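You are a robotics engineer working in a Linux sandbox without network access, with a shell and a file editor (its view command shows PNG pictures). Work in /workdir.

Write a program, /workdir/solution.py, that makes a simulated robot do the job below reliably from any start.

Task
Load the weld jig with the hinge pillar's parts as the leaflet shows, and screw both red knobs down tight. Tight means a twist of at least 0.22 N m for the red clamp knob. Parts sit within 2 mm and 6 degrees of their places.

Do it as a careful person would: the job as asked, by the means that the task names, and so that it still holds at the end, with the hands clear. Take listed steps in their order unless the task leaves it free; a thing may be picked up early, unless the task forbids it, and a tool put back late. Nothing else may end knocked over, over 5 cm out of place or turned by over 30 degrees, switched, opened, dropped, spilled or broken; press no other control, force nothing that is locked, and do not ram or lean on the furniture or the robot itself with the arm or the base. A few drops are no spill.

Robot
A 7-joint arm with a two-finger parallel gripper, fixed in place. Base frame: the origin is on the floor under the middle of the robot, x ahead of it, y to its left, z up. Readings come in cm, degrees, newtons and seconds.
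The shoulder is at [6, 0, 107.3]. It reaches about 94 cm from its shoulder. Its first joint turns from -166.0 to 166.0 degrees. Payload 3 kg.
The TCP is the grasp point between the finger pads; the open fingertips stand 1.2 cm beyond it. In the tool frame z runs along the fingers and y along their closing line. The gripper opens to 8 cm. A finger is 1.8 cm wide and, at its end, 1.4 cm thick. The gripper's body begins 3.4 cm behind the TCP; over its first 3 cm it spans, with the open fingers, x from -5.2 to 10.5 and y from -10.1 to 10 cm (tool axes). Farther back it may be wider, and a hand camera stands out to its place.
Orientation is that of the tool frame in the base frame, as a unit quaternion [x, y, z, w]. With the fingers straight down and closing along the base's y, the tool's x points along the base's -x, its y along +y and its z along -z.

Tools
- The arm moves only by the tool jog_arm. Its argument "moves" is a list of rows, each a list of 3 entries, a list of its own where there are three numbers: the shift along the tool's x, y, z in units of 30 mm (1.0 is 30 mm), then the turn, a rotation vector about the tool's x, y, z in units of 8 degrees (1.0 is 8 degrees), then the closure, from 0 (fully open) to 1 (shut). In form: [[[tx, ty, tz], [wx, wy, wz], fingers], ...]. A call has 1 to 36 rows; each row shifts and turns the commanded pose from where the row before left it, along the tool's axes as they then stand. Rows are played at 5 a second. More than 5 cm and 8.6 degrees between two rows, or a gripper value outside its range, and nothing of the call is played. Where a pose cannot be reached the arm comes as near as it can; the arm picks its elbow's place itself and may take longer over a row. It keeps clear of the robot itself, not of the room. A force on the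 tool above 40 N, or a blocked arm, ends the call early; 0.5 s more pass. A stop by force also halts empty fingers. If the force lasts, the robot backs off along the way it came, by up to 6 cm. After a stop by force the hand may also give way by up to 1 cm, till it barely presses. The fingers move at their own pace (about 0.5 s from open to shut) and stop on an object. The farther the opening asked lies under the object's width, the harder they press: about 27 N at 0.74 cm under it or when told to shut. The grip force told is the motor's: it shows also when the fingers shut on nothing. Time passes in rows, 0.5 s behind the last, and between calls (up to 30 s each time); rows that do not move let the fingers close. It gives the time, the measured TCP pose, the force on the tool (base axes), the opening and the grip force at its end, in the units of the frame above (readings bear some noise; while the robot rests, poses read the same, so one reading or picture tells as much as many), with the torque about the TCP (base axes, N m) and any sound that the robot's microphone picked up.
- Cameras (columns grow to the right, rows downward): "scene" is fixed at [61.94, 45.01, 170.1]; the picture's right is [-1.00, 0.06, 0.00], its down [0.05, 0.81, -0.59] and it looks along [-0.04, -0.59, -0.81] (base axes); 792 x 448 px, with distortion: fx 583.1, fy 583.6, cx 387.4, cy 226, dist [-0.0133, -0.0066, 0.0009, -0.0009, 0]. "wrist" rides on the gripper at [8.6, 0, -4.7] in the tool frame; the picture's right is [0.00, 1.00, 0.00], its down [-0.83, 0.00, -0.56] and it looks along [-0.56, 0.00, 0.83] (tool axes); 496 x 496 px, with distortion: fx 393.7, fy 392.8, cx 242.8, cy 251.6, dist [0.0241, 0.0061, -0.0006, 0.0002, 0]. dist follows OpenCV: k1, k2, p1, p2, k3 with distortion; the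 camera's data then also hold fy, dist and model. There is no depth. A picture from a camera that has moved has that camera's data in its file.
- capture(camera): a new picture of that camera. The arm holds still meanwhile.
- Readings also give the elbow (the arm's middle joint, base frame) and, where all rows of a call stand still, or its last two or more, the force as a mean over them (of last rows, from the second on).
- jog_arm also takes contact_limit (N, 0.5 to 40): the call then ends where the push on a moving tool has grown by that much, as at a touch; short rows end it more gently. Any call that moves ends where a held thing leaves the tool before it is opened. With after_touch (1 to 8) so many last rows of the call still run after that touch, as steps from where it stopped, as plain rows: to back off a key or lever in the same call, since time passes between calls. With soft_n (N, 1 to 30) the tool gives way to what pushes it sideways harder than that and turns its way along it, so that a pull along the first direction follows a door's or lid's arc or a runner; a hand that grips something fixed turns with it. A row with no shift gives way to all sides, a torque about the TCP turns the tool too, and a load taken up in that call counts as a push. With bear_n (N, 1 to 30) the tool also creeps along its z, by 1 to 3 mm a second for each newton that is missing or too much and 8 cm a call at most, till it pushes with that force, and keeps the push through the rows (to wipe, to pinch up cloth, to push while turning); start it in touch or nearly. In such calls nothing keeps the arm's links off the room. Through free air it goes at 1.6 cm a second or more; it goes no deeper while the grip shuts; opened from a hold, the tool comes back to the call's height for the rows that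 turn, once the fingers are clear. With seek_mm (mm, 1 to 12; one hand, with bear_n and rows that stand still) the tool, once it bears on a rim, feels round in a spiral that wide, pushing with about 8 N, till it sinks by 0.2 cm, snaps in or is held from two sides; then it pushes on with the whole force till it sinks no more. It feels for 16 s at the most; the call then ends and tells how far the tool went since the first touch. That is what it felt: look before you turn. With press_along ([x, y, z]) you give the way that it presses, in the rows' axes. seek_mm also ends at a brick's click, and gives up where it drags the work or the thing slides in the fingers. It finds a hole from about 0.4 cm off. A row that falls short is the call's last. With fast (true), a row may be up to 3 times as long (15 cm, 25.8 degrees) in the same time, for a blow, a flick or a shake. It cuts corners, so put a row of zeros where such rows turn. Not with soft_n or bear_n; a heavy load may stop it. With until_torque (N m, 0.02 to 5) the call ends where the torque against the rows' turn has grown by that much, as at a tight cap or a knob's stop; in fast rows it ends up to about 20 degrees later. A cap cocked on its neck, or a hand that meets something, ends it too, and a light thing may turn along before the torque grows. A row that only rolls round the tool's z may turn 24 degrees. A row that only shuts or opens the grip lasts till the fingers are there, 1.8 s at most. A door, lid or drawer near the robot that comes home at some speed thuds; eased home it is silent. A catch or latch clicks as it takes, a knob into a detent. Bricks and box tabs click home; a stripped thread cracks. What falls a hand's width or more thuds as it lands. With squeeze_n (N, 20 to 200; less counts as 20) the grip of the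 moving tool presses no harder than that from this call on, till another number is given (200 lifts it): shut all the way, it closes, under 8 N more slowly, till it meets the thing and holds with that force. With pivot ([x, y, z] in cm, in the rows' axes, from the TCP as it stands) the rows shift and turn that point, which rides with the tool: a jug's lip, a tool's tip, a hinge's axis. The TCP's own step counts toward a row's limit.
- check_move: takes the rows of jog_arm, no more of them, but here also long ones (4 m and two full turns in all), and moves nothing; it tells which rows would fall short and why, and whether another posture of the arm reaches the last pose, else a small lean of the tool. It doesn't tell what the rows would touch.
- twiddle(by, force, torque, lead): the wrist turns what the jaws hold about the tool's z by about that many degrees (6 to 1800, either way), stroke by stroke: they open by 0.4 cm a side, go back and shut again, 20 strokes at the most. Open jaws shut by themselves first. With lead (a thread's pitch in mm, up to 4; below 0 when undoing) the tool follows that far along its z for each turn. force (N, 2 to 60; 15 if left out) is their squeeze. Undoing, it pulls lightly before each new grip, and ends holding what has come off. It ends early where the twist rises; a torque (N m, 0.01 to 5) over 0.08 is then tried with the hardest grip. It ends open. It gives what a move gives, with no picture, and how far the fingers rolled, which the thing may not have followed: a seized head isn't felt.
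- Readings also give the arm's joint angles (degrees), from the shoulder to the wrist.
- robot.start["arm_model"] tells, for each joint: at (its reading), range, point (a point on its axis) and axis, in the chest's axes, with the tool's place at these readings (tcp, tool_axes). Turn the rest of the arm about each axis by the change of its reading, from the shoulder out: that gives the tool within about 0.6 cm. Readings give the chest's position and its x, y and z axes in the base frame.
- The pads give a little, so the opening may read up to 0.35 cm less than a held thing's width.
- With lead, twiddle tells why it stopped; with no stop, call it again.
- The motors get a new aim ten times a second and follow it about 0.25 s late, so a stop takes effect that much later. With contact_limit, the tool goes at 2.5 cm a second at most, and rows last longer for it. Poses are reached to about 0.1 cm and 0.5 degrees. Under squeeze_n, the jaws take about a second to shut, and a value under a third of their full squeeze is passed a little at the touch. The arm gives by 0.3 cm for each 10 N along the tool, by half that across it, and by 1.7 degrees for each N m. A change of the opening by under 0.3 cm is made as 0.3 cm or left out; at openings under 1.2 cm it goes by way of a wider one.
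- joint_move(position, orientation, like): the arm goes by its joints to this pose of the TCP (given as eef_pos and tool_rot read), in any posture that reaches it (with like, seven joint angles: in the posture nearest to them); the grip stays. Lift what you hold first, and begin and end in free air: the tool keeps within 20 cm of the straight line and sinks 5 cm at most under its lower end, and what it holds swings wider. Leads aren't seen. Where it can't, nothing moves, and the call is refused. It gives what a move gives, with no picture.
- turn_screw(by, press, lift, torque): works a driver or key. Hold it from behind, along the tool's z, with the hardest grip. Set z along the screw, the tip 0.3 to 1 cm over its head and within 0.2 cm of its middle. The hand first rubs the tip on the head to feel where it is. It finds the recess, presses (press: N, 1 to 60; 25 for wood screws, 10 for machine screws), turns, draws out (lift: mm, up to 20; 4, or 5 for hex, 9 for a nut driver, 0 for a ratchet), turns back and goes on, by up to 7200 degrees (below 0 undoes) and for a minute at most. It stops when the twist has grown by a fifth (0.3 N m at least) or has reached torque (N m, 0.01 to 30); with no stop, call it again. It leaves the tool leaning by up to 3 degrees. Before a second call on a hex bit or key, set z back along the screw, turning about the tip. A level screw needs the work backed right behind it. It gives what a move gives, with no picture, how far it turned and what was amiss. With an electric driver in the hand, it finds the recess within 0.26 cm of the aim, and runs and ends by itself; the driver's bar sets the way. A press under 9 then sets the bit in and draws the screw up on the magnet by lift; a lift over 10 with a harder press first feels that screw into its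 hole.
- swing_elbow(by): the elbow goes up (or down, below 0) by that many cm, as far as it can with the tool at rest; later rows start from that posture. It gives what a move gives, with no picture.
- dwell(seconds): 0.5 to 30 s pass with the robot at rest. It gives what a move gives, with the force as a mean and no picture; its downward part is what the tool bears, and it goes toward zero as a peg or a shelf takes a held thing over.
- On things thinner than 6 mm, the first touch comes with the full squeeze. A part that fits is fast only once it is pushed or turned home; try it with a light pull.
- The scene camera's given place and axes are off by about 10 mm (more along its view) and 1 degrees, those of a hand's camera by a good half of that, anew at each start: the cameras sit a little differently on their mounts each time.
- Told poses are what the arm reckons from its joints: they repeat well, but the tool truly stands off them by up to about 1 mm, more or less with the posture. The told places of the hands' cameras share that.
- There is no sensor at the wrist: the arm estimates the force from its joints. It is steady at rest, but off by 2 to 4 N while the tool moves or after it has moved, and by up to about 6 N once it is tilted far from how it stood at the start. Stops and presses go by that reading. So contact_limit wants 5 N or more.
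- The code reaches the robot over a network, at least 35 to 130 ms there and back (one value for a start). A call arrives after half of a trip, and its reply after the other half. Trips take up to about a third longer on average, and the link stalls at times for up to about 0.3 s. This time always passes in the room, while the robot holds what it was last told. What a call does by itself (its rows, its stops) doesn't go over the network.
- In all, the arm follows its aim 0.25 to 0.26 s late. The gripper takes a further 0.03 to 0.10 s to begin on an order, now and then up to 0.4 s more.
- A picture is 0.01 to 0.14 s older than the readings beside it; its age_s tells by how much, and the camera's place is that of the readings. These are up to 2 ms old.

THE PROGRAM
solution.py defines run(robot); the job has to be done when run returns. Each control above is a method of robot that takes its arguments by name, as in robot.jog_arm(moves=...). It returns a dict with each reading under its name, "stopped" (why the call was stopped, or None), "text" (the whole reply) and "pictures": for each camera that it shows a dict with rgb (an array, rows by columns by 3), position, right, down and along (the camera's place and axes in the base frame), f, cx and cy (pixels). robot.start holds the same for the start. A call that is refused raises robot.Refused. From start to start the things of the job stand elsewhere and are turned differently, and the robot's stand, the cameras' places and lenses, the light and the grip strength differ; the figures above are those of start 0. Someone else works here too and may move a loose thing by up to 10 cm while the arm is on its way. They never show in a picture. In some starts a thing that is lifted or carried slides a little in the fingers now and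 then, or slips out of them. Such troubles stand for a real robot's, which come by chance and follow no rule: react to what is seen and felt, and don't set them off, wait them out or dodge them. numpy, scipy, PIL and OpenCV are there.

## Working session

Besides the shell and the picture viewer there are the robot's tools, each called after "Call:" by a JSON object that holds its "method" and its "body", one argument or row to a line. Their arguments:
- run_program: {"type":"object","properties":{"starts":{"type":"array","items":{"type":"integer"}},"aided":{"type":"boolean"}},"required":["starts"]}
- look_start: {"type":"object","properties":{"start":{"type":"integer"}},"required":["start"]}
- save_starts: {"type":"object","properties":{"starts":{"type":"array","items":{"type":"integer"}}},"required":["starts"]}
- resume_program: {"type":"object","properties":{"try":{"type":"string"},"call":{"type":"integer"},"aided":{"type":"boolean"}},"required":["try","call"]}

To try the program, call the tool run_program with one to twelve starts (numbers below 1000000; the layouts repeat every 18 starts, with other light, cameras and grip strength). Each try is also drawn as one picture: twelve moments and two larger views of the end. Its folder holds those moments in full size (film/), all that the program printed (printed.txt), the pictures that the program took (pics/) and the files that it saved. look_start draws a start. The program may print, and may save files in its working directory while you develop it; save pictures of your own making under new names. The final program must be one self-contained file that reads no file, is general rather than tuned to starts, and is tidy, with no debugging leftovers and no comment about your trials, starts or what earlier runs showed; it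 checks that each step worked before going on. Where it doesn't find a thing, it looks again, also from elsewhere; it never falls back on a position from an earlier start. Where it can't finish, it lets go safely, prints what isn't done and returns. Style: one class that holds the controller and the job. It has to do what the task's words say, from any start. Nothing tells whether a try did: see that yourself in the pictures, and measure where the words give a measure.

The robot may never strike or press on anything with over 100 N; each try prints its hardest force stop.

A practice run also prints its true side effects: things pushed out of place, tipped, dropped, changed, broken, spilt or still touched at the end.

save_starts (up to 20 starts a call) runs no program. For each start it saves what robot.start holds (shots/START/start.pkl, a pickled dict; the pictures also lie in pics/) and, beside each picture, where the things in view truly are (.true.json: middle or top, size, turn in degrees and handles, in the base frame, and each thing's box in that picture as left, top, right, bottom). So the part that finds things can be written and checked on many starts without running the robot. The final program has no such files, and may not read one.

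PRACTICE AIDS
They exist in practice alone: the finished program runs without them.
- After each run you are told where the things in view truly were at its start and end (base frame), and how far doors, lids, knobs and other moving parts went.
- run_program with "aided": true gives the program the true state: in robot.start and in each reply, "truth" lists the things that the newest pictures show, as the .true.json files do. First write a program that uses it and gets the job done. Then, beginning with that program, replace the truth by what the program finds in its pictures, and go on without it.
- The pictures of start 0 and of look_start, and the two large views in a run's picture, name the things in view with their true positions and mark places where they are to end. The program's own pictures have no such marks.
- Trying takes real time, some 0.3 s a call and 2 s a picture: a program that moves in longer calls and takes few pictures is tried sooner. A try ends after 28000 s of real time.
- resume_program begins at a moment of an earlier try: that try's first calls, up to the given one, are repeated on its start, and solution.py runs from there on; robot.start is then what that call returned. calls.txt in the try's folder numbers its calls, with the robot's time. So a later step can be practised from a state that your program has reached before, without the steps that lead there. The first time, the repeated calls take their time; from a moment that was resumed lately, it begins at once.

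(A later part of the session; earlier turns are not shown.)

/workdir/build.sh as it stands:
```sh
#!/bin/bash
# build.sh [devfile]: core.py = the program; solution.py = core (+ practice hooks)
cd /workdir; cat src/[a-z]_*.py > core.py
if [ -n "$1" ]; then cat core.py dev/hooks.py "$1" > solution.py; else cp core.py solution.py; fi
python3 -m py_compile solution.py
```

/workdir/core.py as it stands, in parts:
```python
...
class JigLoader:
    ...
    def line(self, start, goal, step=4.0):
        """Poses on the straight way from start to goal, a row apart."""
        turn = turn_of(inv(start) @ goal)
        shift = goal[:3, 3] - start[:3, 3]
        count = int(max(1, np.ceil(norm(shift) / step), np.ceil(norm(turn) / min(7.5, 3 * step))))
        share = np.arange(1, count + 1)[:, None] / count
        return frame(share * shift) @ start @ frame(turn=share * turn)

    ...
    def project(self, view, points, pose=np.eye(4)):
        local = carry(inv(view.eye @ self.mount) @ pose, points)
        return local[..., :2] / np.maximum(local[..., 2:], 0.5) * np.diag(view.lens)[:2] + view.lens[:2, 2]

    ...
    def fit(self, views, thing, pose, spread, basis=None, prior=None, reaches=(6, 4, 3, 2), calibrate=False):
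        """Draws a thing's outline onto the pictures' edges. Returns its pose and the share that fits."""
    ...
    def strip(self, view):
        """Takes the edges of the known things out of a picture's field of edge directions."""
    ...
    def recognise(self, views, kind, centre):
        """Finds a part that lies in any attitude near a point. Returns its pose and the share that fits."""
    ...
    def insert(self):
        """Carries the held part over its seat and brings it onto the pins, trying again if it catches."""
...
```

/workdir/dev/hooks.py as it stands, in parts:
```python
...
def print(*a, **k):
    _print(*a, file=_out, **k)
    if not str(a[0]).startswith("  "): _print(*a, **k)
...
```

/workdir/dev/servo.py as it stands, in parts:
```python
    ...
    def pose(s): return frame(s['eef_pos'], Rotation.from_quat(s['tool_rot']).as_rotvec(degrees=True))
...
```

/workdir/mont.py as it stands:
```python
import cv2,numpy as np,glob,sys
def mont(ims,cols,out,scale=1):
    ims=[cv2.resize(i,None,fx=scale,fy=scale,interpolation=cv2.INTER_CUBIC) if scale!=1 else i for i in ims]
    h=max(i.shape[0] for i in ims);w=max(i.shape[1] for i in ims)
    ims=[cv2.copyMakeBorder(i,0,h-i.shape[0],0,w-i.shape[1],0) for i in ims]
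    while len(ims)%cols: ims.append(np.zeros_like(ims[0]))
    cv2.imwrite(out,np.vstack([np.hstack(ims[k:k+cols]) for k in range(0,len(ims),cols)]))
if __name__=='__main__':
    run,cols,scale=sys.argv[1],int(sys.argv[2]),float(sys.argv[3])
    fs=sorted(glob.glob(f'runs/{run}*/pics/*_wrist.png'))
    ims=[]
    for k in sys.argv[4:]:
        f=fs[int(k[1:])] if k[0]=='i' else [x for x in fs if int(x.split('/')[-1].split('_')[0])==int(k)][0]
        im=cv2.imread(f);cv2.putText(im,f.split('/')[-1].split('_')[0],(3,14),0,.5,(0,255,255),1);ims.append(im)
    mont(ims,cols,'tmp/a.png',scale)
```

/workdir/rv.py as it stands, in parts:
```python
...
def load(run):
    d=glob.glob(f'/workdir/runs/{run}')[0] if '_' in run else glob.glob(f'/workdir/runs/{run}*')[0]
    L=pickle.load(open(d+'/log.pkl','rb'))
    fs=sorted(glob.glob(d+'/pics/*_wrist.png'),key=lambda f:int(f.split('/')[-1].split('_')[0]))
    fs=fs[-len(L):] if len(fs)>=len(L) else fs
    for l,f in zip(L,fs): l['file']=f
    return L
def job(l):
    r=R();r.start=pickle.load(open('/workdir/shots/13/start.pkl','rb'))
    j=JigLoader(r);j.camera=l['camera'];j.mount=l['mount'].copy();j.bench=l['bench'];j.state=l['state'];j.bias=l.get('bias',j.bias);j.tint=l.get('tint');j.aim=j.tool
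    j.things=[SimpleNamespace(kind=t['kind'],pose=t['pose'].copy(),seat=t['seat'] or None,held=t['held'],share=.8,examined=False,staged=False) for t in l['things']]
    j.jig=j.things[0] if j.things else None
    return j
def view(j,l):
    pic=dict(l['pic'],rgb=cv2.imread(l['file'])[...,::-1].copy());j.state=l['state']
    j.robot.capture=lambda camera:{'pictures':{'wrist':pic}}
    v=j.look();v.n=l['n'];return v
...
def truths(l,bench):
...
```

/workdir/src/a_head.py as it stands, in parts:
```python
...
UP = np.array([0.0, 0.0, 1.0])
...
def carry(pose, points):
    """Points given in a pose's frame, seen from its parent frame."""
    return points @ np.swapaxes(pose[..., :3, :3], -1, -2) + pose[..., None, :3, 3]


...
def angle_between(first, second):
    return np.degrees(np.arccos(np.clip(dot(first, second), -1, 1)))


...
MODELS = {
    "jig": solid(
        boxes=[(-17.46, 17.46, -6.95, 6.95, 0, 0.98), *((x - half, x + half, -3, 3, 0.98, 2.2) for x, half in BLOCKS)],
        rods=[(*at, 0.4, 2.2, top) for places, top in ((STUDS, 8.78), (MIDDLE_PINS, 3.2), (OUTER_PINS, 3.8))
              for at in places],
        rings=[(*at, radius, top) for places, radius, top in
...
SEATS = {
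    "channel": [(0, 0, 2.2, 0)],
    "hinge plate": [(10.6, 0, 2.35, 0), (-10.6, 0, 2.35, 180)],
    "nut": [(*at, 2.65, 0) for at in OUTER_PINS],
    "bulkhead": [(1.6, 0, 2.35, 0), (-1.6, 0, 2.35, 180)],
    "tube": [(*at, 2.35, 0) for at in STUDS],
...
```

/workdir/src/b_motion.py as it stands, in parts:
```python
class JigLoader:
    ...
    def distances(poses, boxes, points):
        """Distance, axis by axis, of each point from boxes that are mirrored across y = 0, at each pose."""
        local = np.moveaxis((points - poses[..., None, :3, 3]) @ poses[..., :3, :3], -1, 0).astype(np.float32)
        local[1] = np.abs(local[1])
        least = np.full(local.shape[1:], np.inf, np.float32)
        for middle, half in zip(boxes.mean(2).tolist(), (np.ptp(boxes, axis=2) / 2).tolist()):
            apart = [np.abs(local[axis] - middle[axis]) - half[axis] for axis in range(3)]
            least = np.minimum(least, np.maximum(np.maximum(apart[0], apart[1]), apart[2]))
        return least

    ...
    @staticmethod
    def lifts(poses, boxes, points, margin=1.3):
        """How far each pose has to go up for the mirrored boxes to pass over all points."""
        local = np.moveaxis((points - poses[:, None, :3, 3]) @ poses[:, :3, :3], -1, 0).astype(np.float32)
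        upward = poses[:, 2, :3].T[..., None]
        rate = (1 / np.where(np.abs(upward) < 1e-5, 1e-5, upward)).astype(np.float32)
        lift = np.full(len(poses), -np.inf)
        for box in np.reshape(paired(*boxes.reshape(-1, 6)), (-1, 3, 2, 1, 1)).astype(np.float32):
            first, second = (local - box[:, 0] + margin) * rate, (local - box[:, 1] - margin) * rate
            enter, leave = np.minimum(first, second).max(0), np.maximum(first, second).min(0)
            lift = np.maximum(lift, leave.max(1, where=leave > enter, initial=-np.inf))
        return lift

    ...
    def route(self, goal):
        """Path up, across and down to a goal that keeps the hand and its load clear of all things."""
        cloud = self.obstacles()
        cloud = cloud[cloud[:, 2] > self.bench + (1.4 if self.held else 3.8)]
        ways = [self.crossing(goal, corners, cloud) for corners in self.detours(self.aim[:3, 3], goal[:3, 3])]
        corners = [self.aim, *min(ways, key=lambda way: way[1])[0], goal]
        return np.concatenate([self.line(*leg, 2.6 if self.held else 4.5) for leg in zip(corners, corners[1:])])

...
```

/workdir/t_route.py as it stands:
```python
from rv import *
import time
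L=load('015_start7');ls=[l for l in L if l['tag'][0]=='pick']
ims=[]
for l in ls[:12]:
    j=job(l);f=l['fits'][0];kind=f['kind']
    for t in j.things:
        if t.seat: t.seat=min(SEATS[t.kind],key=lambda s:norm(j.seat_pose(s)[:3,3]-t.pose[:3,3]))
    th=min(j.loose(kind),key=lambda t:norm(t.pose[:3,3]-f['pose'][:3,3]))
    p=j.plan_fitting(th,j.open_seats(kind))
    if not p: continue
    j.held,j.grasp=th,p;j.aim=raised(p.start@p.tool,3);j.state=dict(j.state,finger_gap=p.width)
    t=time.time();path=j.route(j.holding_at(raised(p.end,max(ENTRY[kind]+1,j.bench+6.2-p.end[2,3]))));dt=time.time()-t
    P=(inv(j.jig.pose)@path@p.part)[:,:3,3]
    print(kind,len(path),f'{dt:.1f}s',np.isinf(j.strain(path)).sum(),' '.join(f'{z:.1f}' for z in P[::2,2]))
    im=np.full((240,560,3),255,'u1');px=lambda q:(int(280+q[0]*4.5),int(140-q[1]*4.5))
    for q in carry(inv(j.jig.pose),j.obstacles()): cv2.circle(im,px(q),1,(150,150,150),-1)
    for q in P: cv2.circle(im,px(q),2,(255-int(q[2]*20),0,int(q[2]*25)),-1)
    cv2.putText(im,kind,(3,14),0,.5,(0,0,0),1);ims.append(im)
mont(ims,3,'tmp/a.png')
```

View /workdir/tmp/a.png

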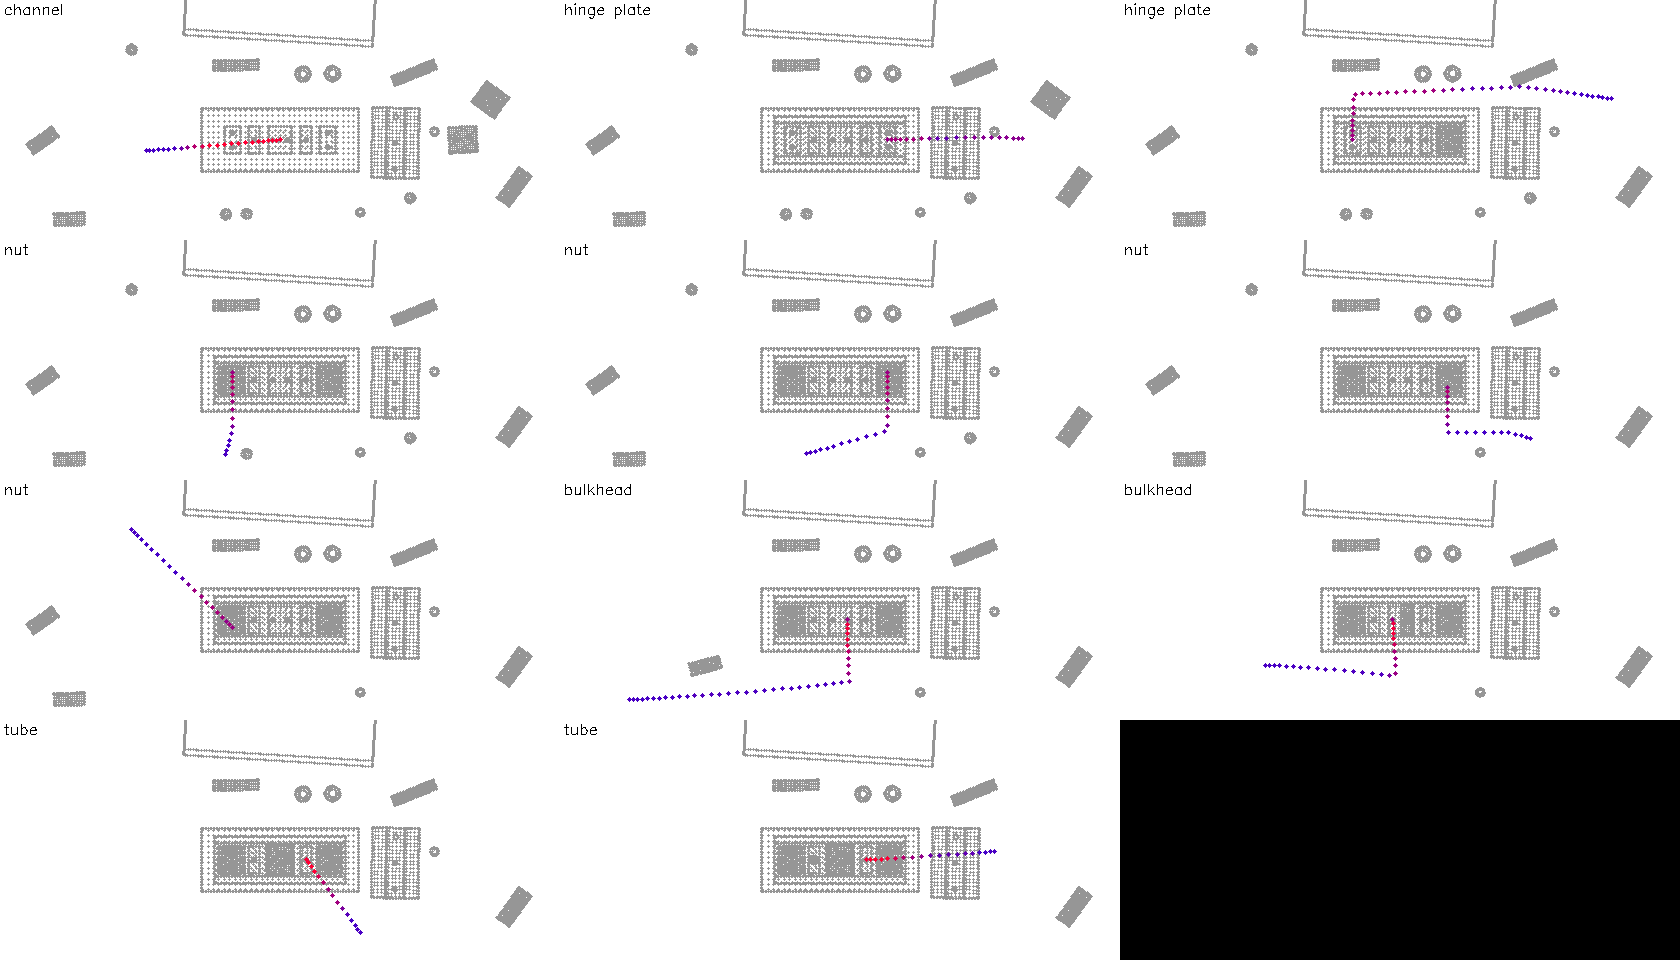

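```bash
cd /workdir && python3 - <<'E'
def sub(path, old, new, count=1):
    s=open(path).read()
    assert s.count(old)>=1, (path, old[:60])
    open(path,'w').write(s.replace(old,new,count))
B='src/b_motion.py'
sub(B,'''        cloud = cloud[cloud[:, 2] > self.bench + (1.4 if self.held else 3.8)]
''','''        cloud = cloud[cloud[:, 2] > self.bench + (1.4 if self.held else 3.8)]
        cloud = cloud[np.argsort(-cloud[:, 2])]
        cloud = cloud[np.unique(np.rint(cloud[:, :2] / 0.5), axis=0, return_index=True)[1]]
''')
sub(B,'margin=1.3','margin=1.45')
sub(B,'''-1, 0).astype(np.float32)
        upward''','''-1, 0).astype(np.float32, "C")
        upward''')
sub(B,'''-1, 0).astype(np.float32)
        local[1]''','''-1, 0).astype(np.float32, "C")
        local[1]''')
sub(B,'''upward)).astype(np.float32)''','''upward)).astype(np.float32, "C")''')
E
./build.sh dev/drops.py; python3 t_route.py | cut -c1-30 | head -5
cat > t_rec0.py <<'E'
from rv import *
import time
L=load('015_start7');l=[l for l in L if l['tag'][0]=='pick'][0]
j=job(l);ls=[x for x in L if 'calibrate' in x['tag']]
allt=list(j.things)
for th in allt:
    c=carry(th.pose,MODELS[th.kind].middle[None])[0];J=carry(inv(j.jig.pose),c[None])[0]
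    if th.kind in SEATS and abs(J[0])<24 and abs(J[1])<19:
        j.things=[t for t in allt if t is not th];V=[view(j,x) for x in ls]
        V=[v for v in V if np.all(abs(j.project(v,c[None])-248)<215)][:3]
        if len(V)<2: continue
        t=time.time()
        for v in V: j.strip(v)
        p,s=j.recognise(V,th.kind,c+(2,-2,0))
        print(th.kind,len(V),round(s,2),(carry(p,MODELS[th.kind].middle[None])[0]-c).round(2),angle_between(UP,p[:3,2]).round(),f'{time.time()-t:.1f}s')
E
python3 t_rec0.py
```

```text
channel 25 0.1s 0 3.0 2.8 2.8 
hinge plate 22 0.1s 0 4.3 5.7 
hinge plate 42 0.1s 0 3.0 2.8 
nut 15 0.1s 0 3.0 2.8 4.7 6.6 
nut 22 0.1s 0 3.0 2.8 2.8 2.8 
knob 3 0.75 [-0.01  0.05  0.07] 1.0 6.4s
knob 3 0.76 [0.02 0.05 0.05] 1.0 5.8s
```

Call:
{"method": "run_program", "body": {
  "starts": [1,2,4,6,11,12],
  "aided": true
}}

```text
start 1: the program did not end by itself; ended at 2300 s after 653 calls; force stops 0; side effects: none; picture: runs/016_start1/film.png
truly, at the start (base frame, cm): long pillar channel middle [23.7, 52.8, 75.5], turned -121.0 degrees; black hinge plate middle [72.1, -11.2, 75.1], turned -90.0 degrees; brown bulkhead middle [1.3, 63.3, 75.3], turned 172.0 degrees; crush tube middle [47.9, 47.5, 76.1], turned 18.0 degrees; yellow clamp bridge middle [58.6, 40.9, 75.3], turned 10.0 degrees; black hinge plate middle [74.7, 1.2, 75.1], turned -32.0 degrees; brown bulkhead middle [13.7, 63.8, 75.3], turned -75.0 degrees; crush tube middle [36.3, 19.5, 76.1], turned -179.0 degrees; yellow clamp bridge middle [67.7, 31.5, 75.3], turned -155.0 degrees; round weld nut middle [47.1, 8.5, 74.6], turned 83.0 degrees; round weld nut middle [31.9, 23.0, 74.6], turned 70.0 degrees; round weld nut middle [21.9, 33.1, 74.6],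 turned 15.0 degrees; round weld nut middle [58.6, -3.4, 74.6], turned 3.0 degrees; short closing plate middle [62.9, 10.5, 75.3], turned 61.0 degrees; black saddle bracket middle [82.6, 7.7, 74.8], turned 173.0 degrees; red clamp knob middle [82.1, 26.8, 75.2], turned 37.0 degrees
truly, at the end (base frame, cm): long pillar channel middle [44.2, 32.9, 77.7], turned -45.0 degrees; black hinge plate middle [51.9, 25.2, 77.5], turned -45.0 degrees; brown bulkhead middle [1.3, 63.3, 75.3], turned 172.0 degrees; crush tube middle [47.9, 47.5, 76.1], turned 18.0 degrees; yellow clamp bridge middle [58.6, 40.9, 75.3], turned 10.0 degrees; black hinge plate middle [76.7, -1.7, 75.1], turned -35.0 degrees; brown bulkhead middle [13.7, 63.8, 75.3], turned -75.0 degrees; crush tube middle [36.3, 19.5, 76.1], turned -179.0 degrees; yellow clamp bridge middle [67.7, 31.5, 75.3], turned -155.0 degrees; round weld nut middle [47.1, 8.5, 74.6], turned 83.0 degrees; round weld nut middle [31.9, 23.0, 74.6], turned 70.0 degrees; round weld nut middle [21.9, 33.1, 74.6], turned 15.0 degrees; round weld nut middle [58.6, -3.4, 74.6], turned 3.0 degrees; short closing plate middle [62.9, 10.5, 75.3], turned 61.0 degrees; black saddle bracket middle [82.6, 7.7, 74.8], turned 173.0 degrees; red clamp knob middle [82.1, 26.8, 75.2], turned 37.0 degrees
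load hinge plate False #638 [1184.5s]

start 2: the program ran to its end; ended at 349 s after 138 calls; force stops 0; side effects: none; picture: runs/016_start2/film.png
truly, at the start (base frame, cm): long pillar channel middle [17.3, 75.8, 75.5], turned 41.0 degrees; black hinge plate middle [65.0, 8.0, 75.1], turned 13.0 degrees; brown bulkhead middle [-8.1, 74.6, 75.3], turned -136.0 degrees; crush tube middle [48.3, 57.5, 76.1], turned -43.0 degrees; yellow clamp bridge middle [40.7, 61.6, 75.3], turned 160.0 degrees; black hinge plate middle [35.8, 25.4, 75.1], turned -63.0 degrees; brown bulkhead middle [2.8, 80.5, 75.3], turned 85.0 degrees; crush tube middle [9.7, 51.6, 76.1], turned -33.0 degrees; yellow clamp bridge middle [58.8, 41.5, 75.3], turned -162.0 degrees; round weld nut middle [21.9, 66.8, 74.6], turned -77.0 degrees; round weld nut middle [16.1, 52.5, 74.6], turned -95.0 degrees; round weld nut middle [19.0, 40.1, 74.6], turned 23.0 degrees; round weld nut middle [21.8, 44.6, 74.6], turned 76.0 degrees; short closing plate middle [52.1, 21.4, 75.3], turned 42.0 degrees; black saddle bracket middle [66.6, 31.7, 74.8], turned -24.0 degrees; red clamp knob middle [71.4, 23.7, 75.2], turned 92.0 degrees
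truly, at the end (base frame, cm): long pillar channel middle [27.1, 62.1, 81.2], turned 117.0 degrees; black hinge plate middle [65.0, 8.0, 75.1], turned 13.0 degrees; brown bulkhead middle [-8.1, 74.6, 75.3], turned -136.0 degrees; crush tube middle [48.3, 57.5, 76.1], turned -43.0 degrees; yellow clamp bridge middle [40.7, 61.6, 75.3], turned 160.0 degrees; black hinge plate middle [35.8, 25.4, 75.1], turned -63.0 degrees; brown bulkhead middle [2.8, 80.5, 75.3], turned 85.0 degrees; crush tube middle [9.7, 51.6, 76.1], turned -33.0 degrees; yellow clamp bridge middle [58.8, 41.5, 75.3], turned -162.0 degrees; round weld nut middle [21.9, 66.6, 74.6], turned -78.0 degrees; round weld nut middle [16.1, 52.5, 74.6], turned -95.0 degrees; round weld nut middle [19.0, 40.1, 74.6], turned 23.0 degrees; round weld nut middle [21.8, 44.6, 74.6], turned 76.0 degrees; short closing plate middle [52.1, 21.4, 75.3], turned 42.0 degrees; black saddle bracket middle [66.6, 31.7, 74.8], turned -24.0 degrees; red clamp knob middle [71.4, 23.7, 75.2], turned 92.0 degrees
load channel False #137 [98.3s]
Not done: not fitted: channel, hinge plate, nut, bulkhead, tube, closing plate, saddle, bridge, knob.
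end 138 calls 58 pics 110 s cpu 1 drops

start 4: the program did not end by itself; ended at 2493 s after 699 calls; force stops 0; side effects: none; picture: runs/016_start4/film.png
truly, at the start (base frame, cm): long pillar channel middle [61.1, 50.0, 75.5], turned 6.0 degrees; black hinge plate middle [55.7, -29.4, 75.1], turned -74.0 degrees; brown bulkhead middle [48.2, 68.6, 75.3], turned -28.0 degrees; crush tube middle [66.6, 37.3, 76.1], turned 4.0 degrees; yellow clamp bridge middle [66.0, 26.0, 75.3], turned 0.0 degrees; black hinge plate middle [44.3, -27.5, 75.1], turned -147.0 degrees; brown bulkhead middle [57.9, 65.9, 75.3], turned 131.0 degrees; crush tube middle [46.3, 26.9, 76.1], turned -129.0 degrees; yellow clamp bridge middle [58.7, -16.7, 75.3], turned 173.0 degrees; round weld nut middle [38.1, 2.4, 74.6], turned -35.0 degrees; round weld nut middle [65.4, 16.6, 74.6], turned 76.0 degrees; round weld nut middle [41.8, 27.4, 74.6], turned -97.0 degrees; round weld nut middle [52.5, 39.8, 74.6], turned 111.0 degrees; short closing plate middle [39.7, -10.0, 75.3], turned -78.0 degrees; black saddle bracket middle [67.9, -20.7, 74.8], turned 12.0 degrees; red clamp knob middle [75.1, -18.2, 75.2], turned 42.0 degrees
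truly, at the end (base frame, cm): long pillar channel middle [54.5, 17.0, 77.7], turned 90.0 degrees; black hinge plate middle [54.5, 6.1, 77.5], turned -90.0 degrees; brown bulkhead middle [48.2, 68.6, 75.3], turned -28.0 degrees; crush tube middle [66.6, 37.3, 76.1], turned 4.0 degrees; yellow clamp bridge middle [66.0, 26.0, 75.3], turned 0.0 degrees; brown bulkhead middle [57.9, 65.9, 75.3], turned 131.0 degrees; crush tube middle [46.3, 26.9, 76.1], turned -129.0 degrees; yellow clamp bridge middle [58.7, -16.7, 75.3], turned 173.0 degrees; round weld nut middle [65.4, 16.6, 74.6], turned 76.0 degrees; round weld nut middle [52.5, 39.8, 74.6], turned 111.0 degrees; black saddle bracket middle [67.9, -20.7, 74.8], turned 12.0 degrees; red clamp knob middle [75.1, -18.2, 75.2], turned 42.0 degrees; red clamp knob middle [61.7, -6.6, 75.2], turned 44.0 degrees
load hinge plate False #651 [1265.0s]

start 6: the program did not end by itself; ended at 2895 s after 809 calls; force stops 0; side effects: none; picture: runs/016_start6/film.png
truly, at the start (base frame, cm): long pillar channel middle [54.9, 47.6, 75.5], turned 6.0 degrees; black hinge plate middle [43.1, -35.2, 75.1], turned -83.0 degrees; brown bulkhead middle [40.1, 35.3, 75.3], turned -83.0 degrees; crush tube middle [44.1, 16.4, 76.1], turned 66.0 degrees; yellow clamp bridge middle [68.2, 18.5, 75.3], turned -158.0 degrees; black hinge plate middle [68.8, -1.4, 75.1], turned -167.0 degrees; brown bulkhead middle [53.6, 59.7, 75.3], turned -97.0 degrees; crush tube middle [66.3, 5.8, 76.1], turned -130.0 degrees; yellow clamp bridge middle [66.8, 10.1, 75.3], turned -87.0 degrees; round weld nut middle [56.9, 66.5, 74.6], turned -179.0 degrees; round weld nut middle [43.4, 3.4, 74.6], turned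 -123.0 degrees; round weld nut middle [38.1, 22.5, 74.6], turned -109.0 degrees; round weld nut middle [43.8, 26.8, 74.6], turned 156.0 degrees; short closing plate middle [45.6, -11.4, 75.3], turned -58.0 degrees; black saddle bracket middle [53.1, -36.6, 74.8], turned -23.0 degrees; red clamp knob middle [66.8, -28.7, 75.2], turned -123.0 degrees
truly, at the end (base frame, cm): long pillar channel middle [54.5, 17.0, 77.7], turned 90.0 degrees; black hinge plate middle [64.3, 27.6, 75.6], turned 88.0 degrees; brown bulkhead middle [40.1, 35.3, 75.3], turned -83.0 degrees; crush tube middle [44.1, 16.4, 76.1], turned 66.0 degrees; yellow clamp bridge middle [68.2, 18.5, 75.3], turned -158.0 degrees; black hinge plate middle [54.5, 6.1, 77.5], turned -90.0 degrees; brown bulkhead middle [53.6, 59.7, 75.3], turned -97.0 degrees; crush tube middle [66.3, 5.8, 76.1], turned -130.0 degrees; yellow clamp bridge middle [66.8, 10.1, 75.3], turned -87.0 degrees; round weld nut middle [56.9, 66.5, 74.6], turned -179.0 degrees; round weld nut middle [56.1, 27.6, 77.0], turned -109.0 degrees; round weld nut middle [38.1, 22.5, 74.6], turned -109.0 degrees; round weld nut middle [48.1, 27.2, 75.9], turned 70.0 degrees; short closing plate middle [45.6, -11.4, 75.3], turned -58.0 degrees; red clamp knob middle [78.8, -15.7, 75.2], turned 149.0 degrees
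load hinge plate False #523 [952.8s]

start 11: the program did not end by itself; ended at 1662 s after 544 calls; force stops 0; side effects: none; picture: runs/016_start11/film.png
truly, at the start (base frame, cm): long pillar channel middle [27.0, 69.7, 75.5], turned 45.0 degrees; black hinge plate middle [70.3, 1.8, 75.1], turned 67.0 degrees; brown bulkhead middle [12.7, 70.2, 75.3], turned 165.0 degrees; crush tube middle [53.0, 28.7, 76.1], turned 88.0 degrees; yellow clamp bridge middle [66.1, 39.2, 75.3], turned -156.0 degrees; black hinge plate middle [83.8, 22.5, 75.1], turned -113.0 degrees; brown bulkhead middle [17.1, 76.6, 75.3], turned 48.0 degrees; crush tube middle [47.1, 57.3, 76.1], turned 104.0 degrees; yellow clamp bridge middle [50.6, 52.0, 75.3], turned -66.0 degrees; round weld nut middle [8.0, 77.9, 74.6], turned 111.0 degrees; round weld nut middle [41.6, 55.5, 74.6], turned 117.0 degrees; round weld nut middle [38.0, 28.3, 74.6], turned 176.0 degrees; round weld nut middle [42.4, 25.1, 74.6], turned 157.0 degrees; short closing plate middle [63.6, 20.0, 75.3], turned 14.0 degrees; black saddle bracket middle [78.0, 14.1, 74.8], turned 167.0 degrees; red clamp knob middle [60.4, 33.6, 75.2], turned 41.0 degrees
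truly, at the end (base frame, cm): long pillar channel middle [40.7, 43.5, 77.7], turned 135.0 degrees; black hinge plate middle [37.5, 25.9, 76.0], turned 136.0 degrees; brown bulkhead middle [12.7, 70.2, 75.3], turned 165.0 degrees; crush tube middle [53.0, 28.7, 76.1], turned 88.0 degrees; yellow clamp bridge middle [66.1, 39.2, 75.3], turned -156.0 degrees; black hinge plate middle [48.3, 35.8, 77.5], turned -45.0 degrees; brown bulkhead middle [17.1, 76.6, 75.3], turned 48.0 degrees; crush tube middle [47.1, 57.3, 76.1], turned 104.0 degrees; yellow clamp bridge middle [50.6, 52.0, 75.3], turned -66.0 degrees; round weld nut middle [8.0, 77.9, 74.6], turned 111.0 degrees; round weld nut middle [37.9, 28.3, 74.6], turned 176.0 degrees; round weld nut middle [42.4, 25.1, 74.6], turned 157.0 degrees; short closing plate middle [63.6, 20.0, 75.3], turned 14.0 degrees; black saddle bracket middle [78.0, 14.1, 74.8], turned 167.0 degrees; red clamp knob middle [60.4, 33.6, 75.2], turned 41.0 degrees; red clamp knob middle [73.4, 32.0, 75.2], turned 132.0 degrees
load hinge plate False #509 [676.4s]

start 12: the program did not end by itself; ended at 2561 s after 669 calls; force stops 0; side effects: none; picture: runs/016_start12/film.png
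truly, at the start (base frame, cm): long pillar channel middle [14.9, 62.7, 75.5], turned 38.0 degrees; black hinge plate middle [61.0, -3.7, 75.1], turned -3.0 degrees; brown bulkhead middle [-1.3, 65.2, 75.3], turned 28.0 degrees; crush tube middle [15.7, 49.0, 76.1], turned 148.0 degrees; yellow clamp bridge middle [32.8, 25.9, 75.3], turned -112.0 degrees; black hinge plate middle [67.4, 8.4, 75.1], turned 75.0 degrees; brown bulkhead middle [11.3, 76.7, 75.3], turned 86.0 degrees; crush tube middle [16.2, 38.1, 76.1], turned -4.0 degrees; yellow clamp bridge middle [54.3, 39.9, 75.3], turned -155.0 degrees; round weld nut middle [36.5, 57.4, 74.6], turned -103.0 degrees; round weld nut middle [-2.1, 53.7, 74.6], turned 101.0 degrees; round weld nut middle [33.7, 16.2, 74.6], turned -116.0 degrees; round weld nut middle [19.6, 41.2, 74.6], turned 12.0 degrees; short closing plate middle [52.7, 13.0, 75.3], turned 36.0 degrees; black saddle bracket middle [67.8, 23.4, 74.8], turned 171.0 degrees; red clamp knob middle [62.7, 35.5, 75.2], turned -93.0 degrees
truly, at the end (base frame, cm): long pillar channel middle [37.1, 40.0, 77.7], turned 135.0 degrees; black hinge plate middle [58.4, 0.6, 75.1], turned -9.0 degrees; brown bulkhead middle [-1.3, 65.2, 75.3], turned 28.0 degrees; crush tube middle [15.7, 49.0, 76.1], turned 148.0 degrees; yellow clamp bridge middle [32.8, 25.9, 75.3], turned -112.0 degrees; black hinge plate middle [67.4, 8.4, 75.1], turned 75.0 degrees; brown bulkhead middle [11.3, 76.7, 75.3], turned 86.0 degrees; crush tube middle [16.2, 38.1, 76.1], turned -4.0 degrees; yellow clamp bridge middle [54.3, 39.9, 75.3], turned -155.0 degrees; round weld nut middle [36.5, 57.4, 74.6], turned -103.0 degrees; round weld nut middle [-2.1, 53.7, 74.6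], turned 101.0 degrees; round weld nut middle [33.7, 16.2, 74.6], turned -116.0 degrees; round weld nut middle [19.6, 41.2, 74.6], turned 12.0 degrees; short closing plate middle [52.7, 13.0, 75.3], turned 36.0 degrees; black saddle bracket middle [67.8, 23.4, 74.8], turned 171.0 degrees; red clamp knob middle [62.7, 35.5, 75.2], turned -93.0 degrees
load hinge plate False #573 [1172.4s]
```

```bash
cd /workdir; for s in 1 4 6 11 12; do echo "== $s"; tail -c 300 runs/016_start$s/printed.txt; tail -1 runs/016_start$s/calls.txt | cut -c1-200; grep -o '\[[0-9.]*s\]$' <(grep -E '^ *load |survey|calibrated' runs/016_start$s/verbose.txt) | tr '\n' ' '; grep recognise runs/016_start$s/verbose.txt | sed 's/.*\[\([0-9.]*\)s\]$/\1/' | awk '{s+=$1}END{print "recognise",NR,s}'; done; grep -E 'DROP|recognise|STOP|pick |insert|inspect|stage|plan |forget' runs/016_start12/verbose.txt | cut -c1-170 | head -24
```

```text
== 1
load hinge plate False #638 [1184.5s]
653 2299.9 s capture
[2.9s] [8.9s] [1.6s] [1184.5s] recognise 49 1090.1
== 4
load hinge plate False #651 [1265.0s]
699 2492.4 s capture
[2.8s] [10.4s] [1.9s] [1265.0s] recognise 55 1205.4
== 6
load hinge plate False #523 [952.8s]
809 2894.7 s capture
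[2.8s] [9.6s] [1.9s] [952.8s] recognise 73 1090.3
== 11
load hinge plate False #509 [676.4s]
544 1662.3 s capture
[2.4s] [8.3s] [58.2s] [676.4s] recognise 39 695.8
== 12
load hinge plate False #573 [1172.4s]
669 2561.0 s capture
[2.2s] [8.8s] [1.9s] [1172.4s] recognise 58 1154.7
  plan channel r 63.4 cost 0.97 w 4.6 tcp [0.   0.   2.85] pick [136.  -0.  -0.] put [263.  -0.  -0.] tilt 0->0 [0.2s]
  pick channel True #38 [0.7s]
  insert True #45 [0.7s]
  #49 look ['inspect', 'g']
  inspect channel True #49 [0.3s]
  plan hinge plate r 54.8 cost 2.04 w 0.3 tcp [2.95 2.   2.05] pick [268. -15.   1.] put [188. -11.  11.] tilt 0->0 [0.5s]
  forget hinge plate #52 at [60.7 -3.6 74. ] [0.0s]
  pick hinge plate False #52 [0.1s]
  recognise hinge plate #59 0.76 J [ 47.8 -14.1   1. ] tilt 2 side -159 truth-est [ 0.04 -0.05  0.1 ] yaw 0.2 tilt 0 [15.7s]
  plan hinge plate r 54.8 cost 2.04 w 0.3 tcp [2.95 2.   2.05] pick [269. -15.   1.] put [188. -11.  11.] tilt 0->0 [0.4s]
  pick hinge plate True #68 [0.3s]
  DROP hinge plate #70 row 5/25 J [ 39.6 -11.3   2.9] holding False
  insert False #70 [0.1s]
  forget hinge plate #73 at [57.1  4.1 76.9] [0.0s]
  recognise hinge plate #80 0.32 J [ 32.  -13.    5.9] tilt 78 side -115 truth-est [ 7.87 -7.68 -4.76] yaw -48.5 tilt 0 [18.6s]
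  recognise hinge plate #117 0.38 J [-58.9 -18.6   3.1] tilt 110 side 95 truth-est [ 76.19 -67.81  -1.95] yaw -55.8 tilt 0 [25.2s]
  recognise hinge plate #126 0.58 J [-2.5 -4.3  2.7] tilt 99 side 1 truth-est [ 26.17 -38.18  -1.64] yaw -62.6 tilt 0 [23.9s]
  plan hinge plate r 47.9 NONE [2.3s]
  forget hinge plate #128 at [33.  39.5 77.2] [0.0s]
  stage hinge plate #128 [2.4s]
  recognise hinge plate #135 0.43 J [ 1.9 -4.7  4.6] tilt 73 side 132 truth-est [ 23.33 -34.84  -3.48] yaw 49.6 tilt 0 [18.6s]
  recognise hinge plate #144 0.42 J [ 5.  -2.6  4.1] tilt 81 side 43 truth-est [ 28.67 -26.29  -2.97] yaw -69.5 tilt 0 [19.7s]
  recognise hinge plate #150 0.43 J [-0.  -5.1  6.6] tilt 74 side -2 truth-est [ 25.01 -35.84  -5.53] yaw -62.5 tilt 0 [19.1s]
  recognise hinge plate #157 0.49 J [-10.3  -4.5   2.8] tilt 95 side 0 truth-est [ 31.83 -43.54  -1.72] yaw -59.7 tilt 0 [18.5s]
```

```bash
cd /workdir && for s in 1 2 4 6 11 12; do d=runs/016_start$s; echo "$s pics $(ls $d/pics/*wrist.png | wc -l) $(stat -c %y $d/pics/000_wrist.png | cut -c12-19) $(stat -c %y $(ls $d/pics/*wrist.png | tail -1) | cut -c12-19) $(du -sh $d | cut -f1) log $(du -h $d/log.pkl | cut -f1)"; done; stat -c %y solution.py; tail -2 runs/016_start11/verbose.txt | cut -c1-200; python3 rv.py 016_start12 3 1 76 78 80 122 124 126
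```

```text
1 pics 259 00:00:00 00:00:00 76M log 1.8M
2 pics 59 00:00:00 00:00:00 23M log 376K
4 pics 294 00:00:00 00:00:00 112M log 2.1M
6 pics 331 00:00:00 00:00:00 98M log 2.3M
11 pics 223 00:00:00 00:00:00 73M log 1.6M
12 pics 278 00:00:00 00:00:00 89M log 2.0M
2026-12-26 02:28:42.825468036 +0000
  travel True #543  [0.0s]
  #544 look ['look_at', 'free_spot']
```

View /workdir/tmp/a.png

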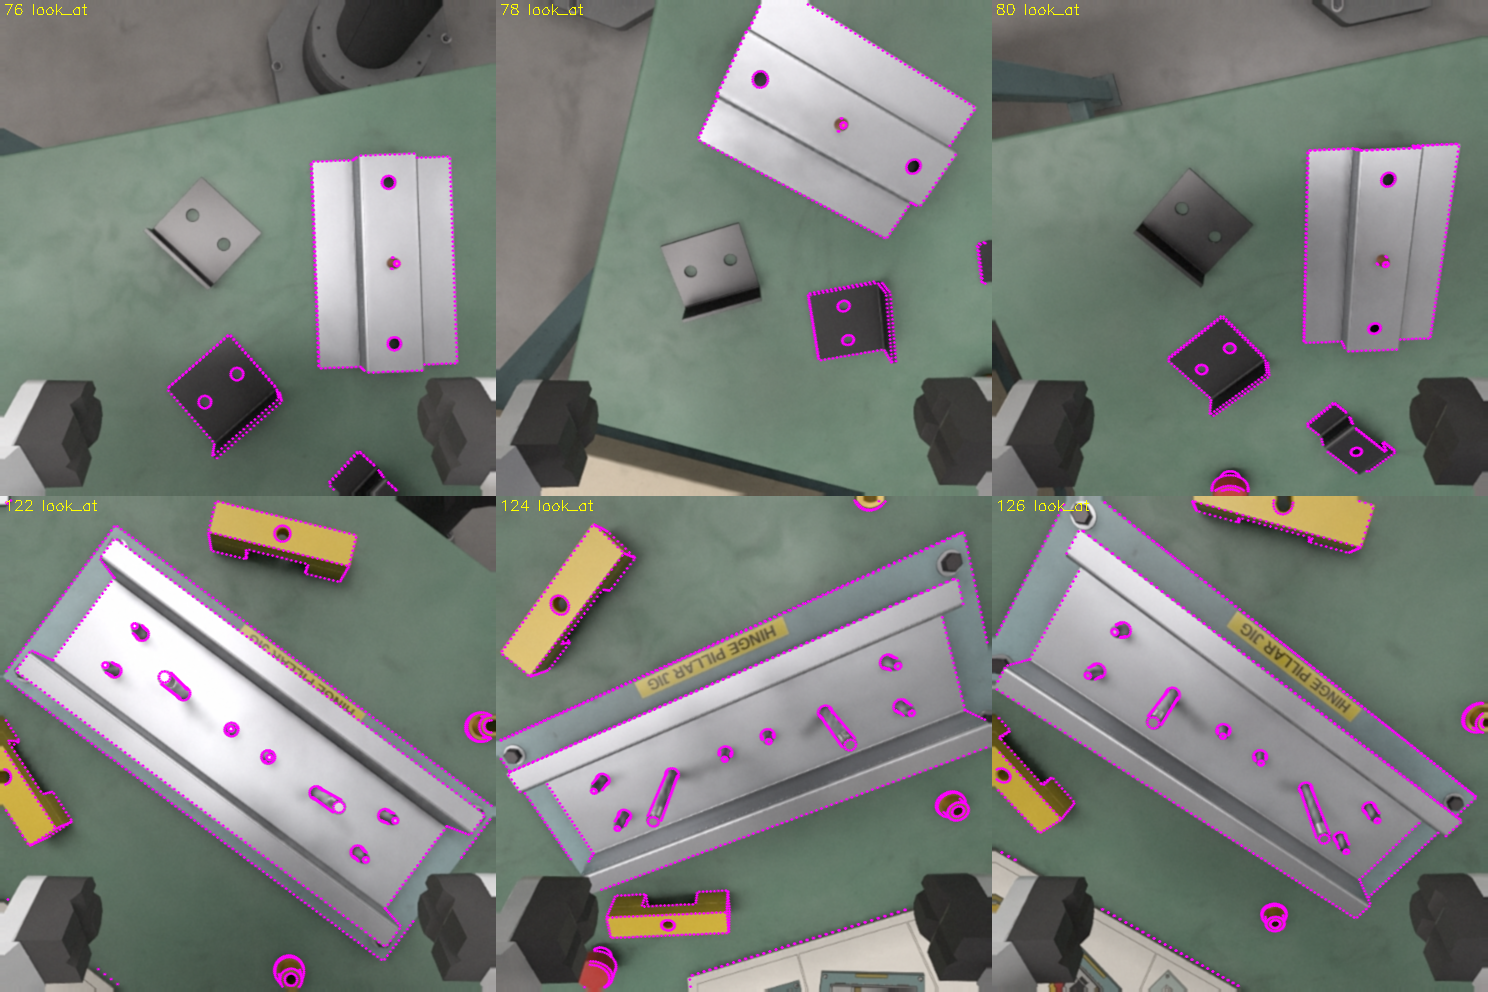

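```bash
cd /workdir && for s in 1 2 4 6 11 12; do echo == $s; grep -A0 -E 'DROP|recognise|STOP' runs/016_start$s/verbose.txt | grep -A1 -E 'DROP|STOP' | grep -v '^--' | cut -c1-150; done
cat > t_dbg.py <<'E'
from rv import *
L={l['n']:l for l in load(sys.argv[1])};l=L[int(sys.argv[2])];r=l['rec'];j=job(l);V=[view(j,L[n]) for n in r['ns']]
for v in V: j.strip(v)
kind=r['kind'];m=MODELS[kind]
T=min([t for t in truths(l,j.bench) if t.kind==kind],key=lambda t:norm(t.pose[:3,3]-r['centre']))
d=j.distinct
def spy(model,poses,scores,count,apart):
    o=np.argsort(-scores);err=norm(carry(poses,m.hull)-carry(T.pose,m.hull),axis=2).max(1)
    print('top',scores[o[:5]],err[o[:5]]);k=np.argsort(err)[:4];print('true',scores[k],err[k],[int(np.where(o==i)[0][0]) for i in k])
    c=d(model,poses,scores,count,apart);print(len(c),apart);return c
j.distinct=spy
print(j.recognise(V,kind,r['centre'])[1], j.fit(V,SimpleNamespace(kind=kind),T.pose,(1,1,1,15,15,15))[1])
E
python3 t_dbg.py 016_start12 80
```

```text
== 1
  DROP hinge plate #66 row 9/28 J [36.3 -7.2  3.1] holding False
== 2
  DROP channel #39 row 16/24 J [-5.1  1.1 10.5] holding False
== 4
  STOP #54 stopped in row 6: the held thing left the tool; the commanded pose is now the measured one
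== 6
  DROP hinge plate #79 row 48/54 J [-10.7   2.9   7. ] holding False
  DROP nut #554 row 5/9 J [-10.6  -2.4   6.6] holding False
== 11
  DROP channel #80 row 20/23 J [-28.2   8.8   3.2] holding False
  DROP hinge plate #182 row 26/48 J [  5.8 -14.2   3. ] holding False
== 12
  DROP hinge plate #70 row 5/25 J [ 39.6 -11.3   2.9] holding False
top [1.254 1.248 1.227 1.223 1.219] [15.656 18.074 15.609 15.542 15.829]
true [0.758 0.692 0.642 0.818] [1.219 1.419 1.577 1.757] [223, 352, 500, 151]
24 0.7100482102933698
0.3202339041354259 0.7672990951692477
```

```bash
cd /workdir && cat > tmp/top.py <<'E'
import sys;sys.path.insert(0,'/workdir')
from rv import *
ims=[]
for run in ('016_start12','016_start4'):
    L=load(run);l=[l for l in L if l['tag'][0]=='pick'][0];j=job(l)
    v=view(j,[x for x in L if 'calibrate' in x['tag']][0])
    xs,ys=np.meshgrid(np.arange(-19,19,.04),np.arange(8,-8,-.04));P=np.stack([xs,ys,0*xs+.98],-1)
    q=j.project(v,P.reshape(-1,3),j.jig.pose).reshape(*xs.shape,2).astype('f4');im=cv2.remap(v.image[...,::-1].copy(),q,None,cv2.INTER_CUBIC).clip(0,255).astype('u1')
    for x in range(-18,19,2): cv2.putText(im,str(x),(int((x+19)*25)-6,396),0,.35,(0,255,255),1);cv2.line(im,(int((x+19)*25),378),(int((x+19)*25),385),(0,255,255))
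    for y in range(-7,8): cv2.putText(im,str(y),(8,int((8-y)*25)+4),0,.35,(0,255,255),1);cv2.line(im,(26,int((8-y)*25)),(34,int((8-y)*25)),(0,255,255))
    ims.append(im)
mont(ims,1,'/workdir/tmp/a.png')
E
python3 tmp/top.py
```

```text
(no output)
```

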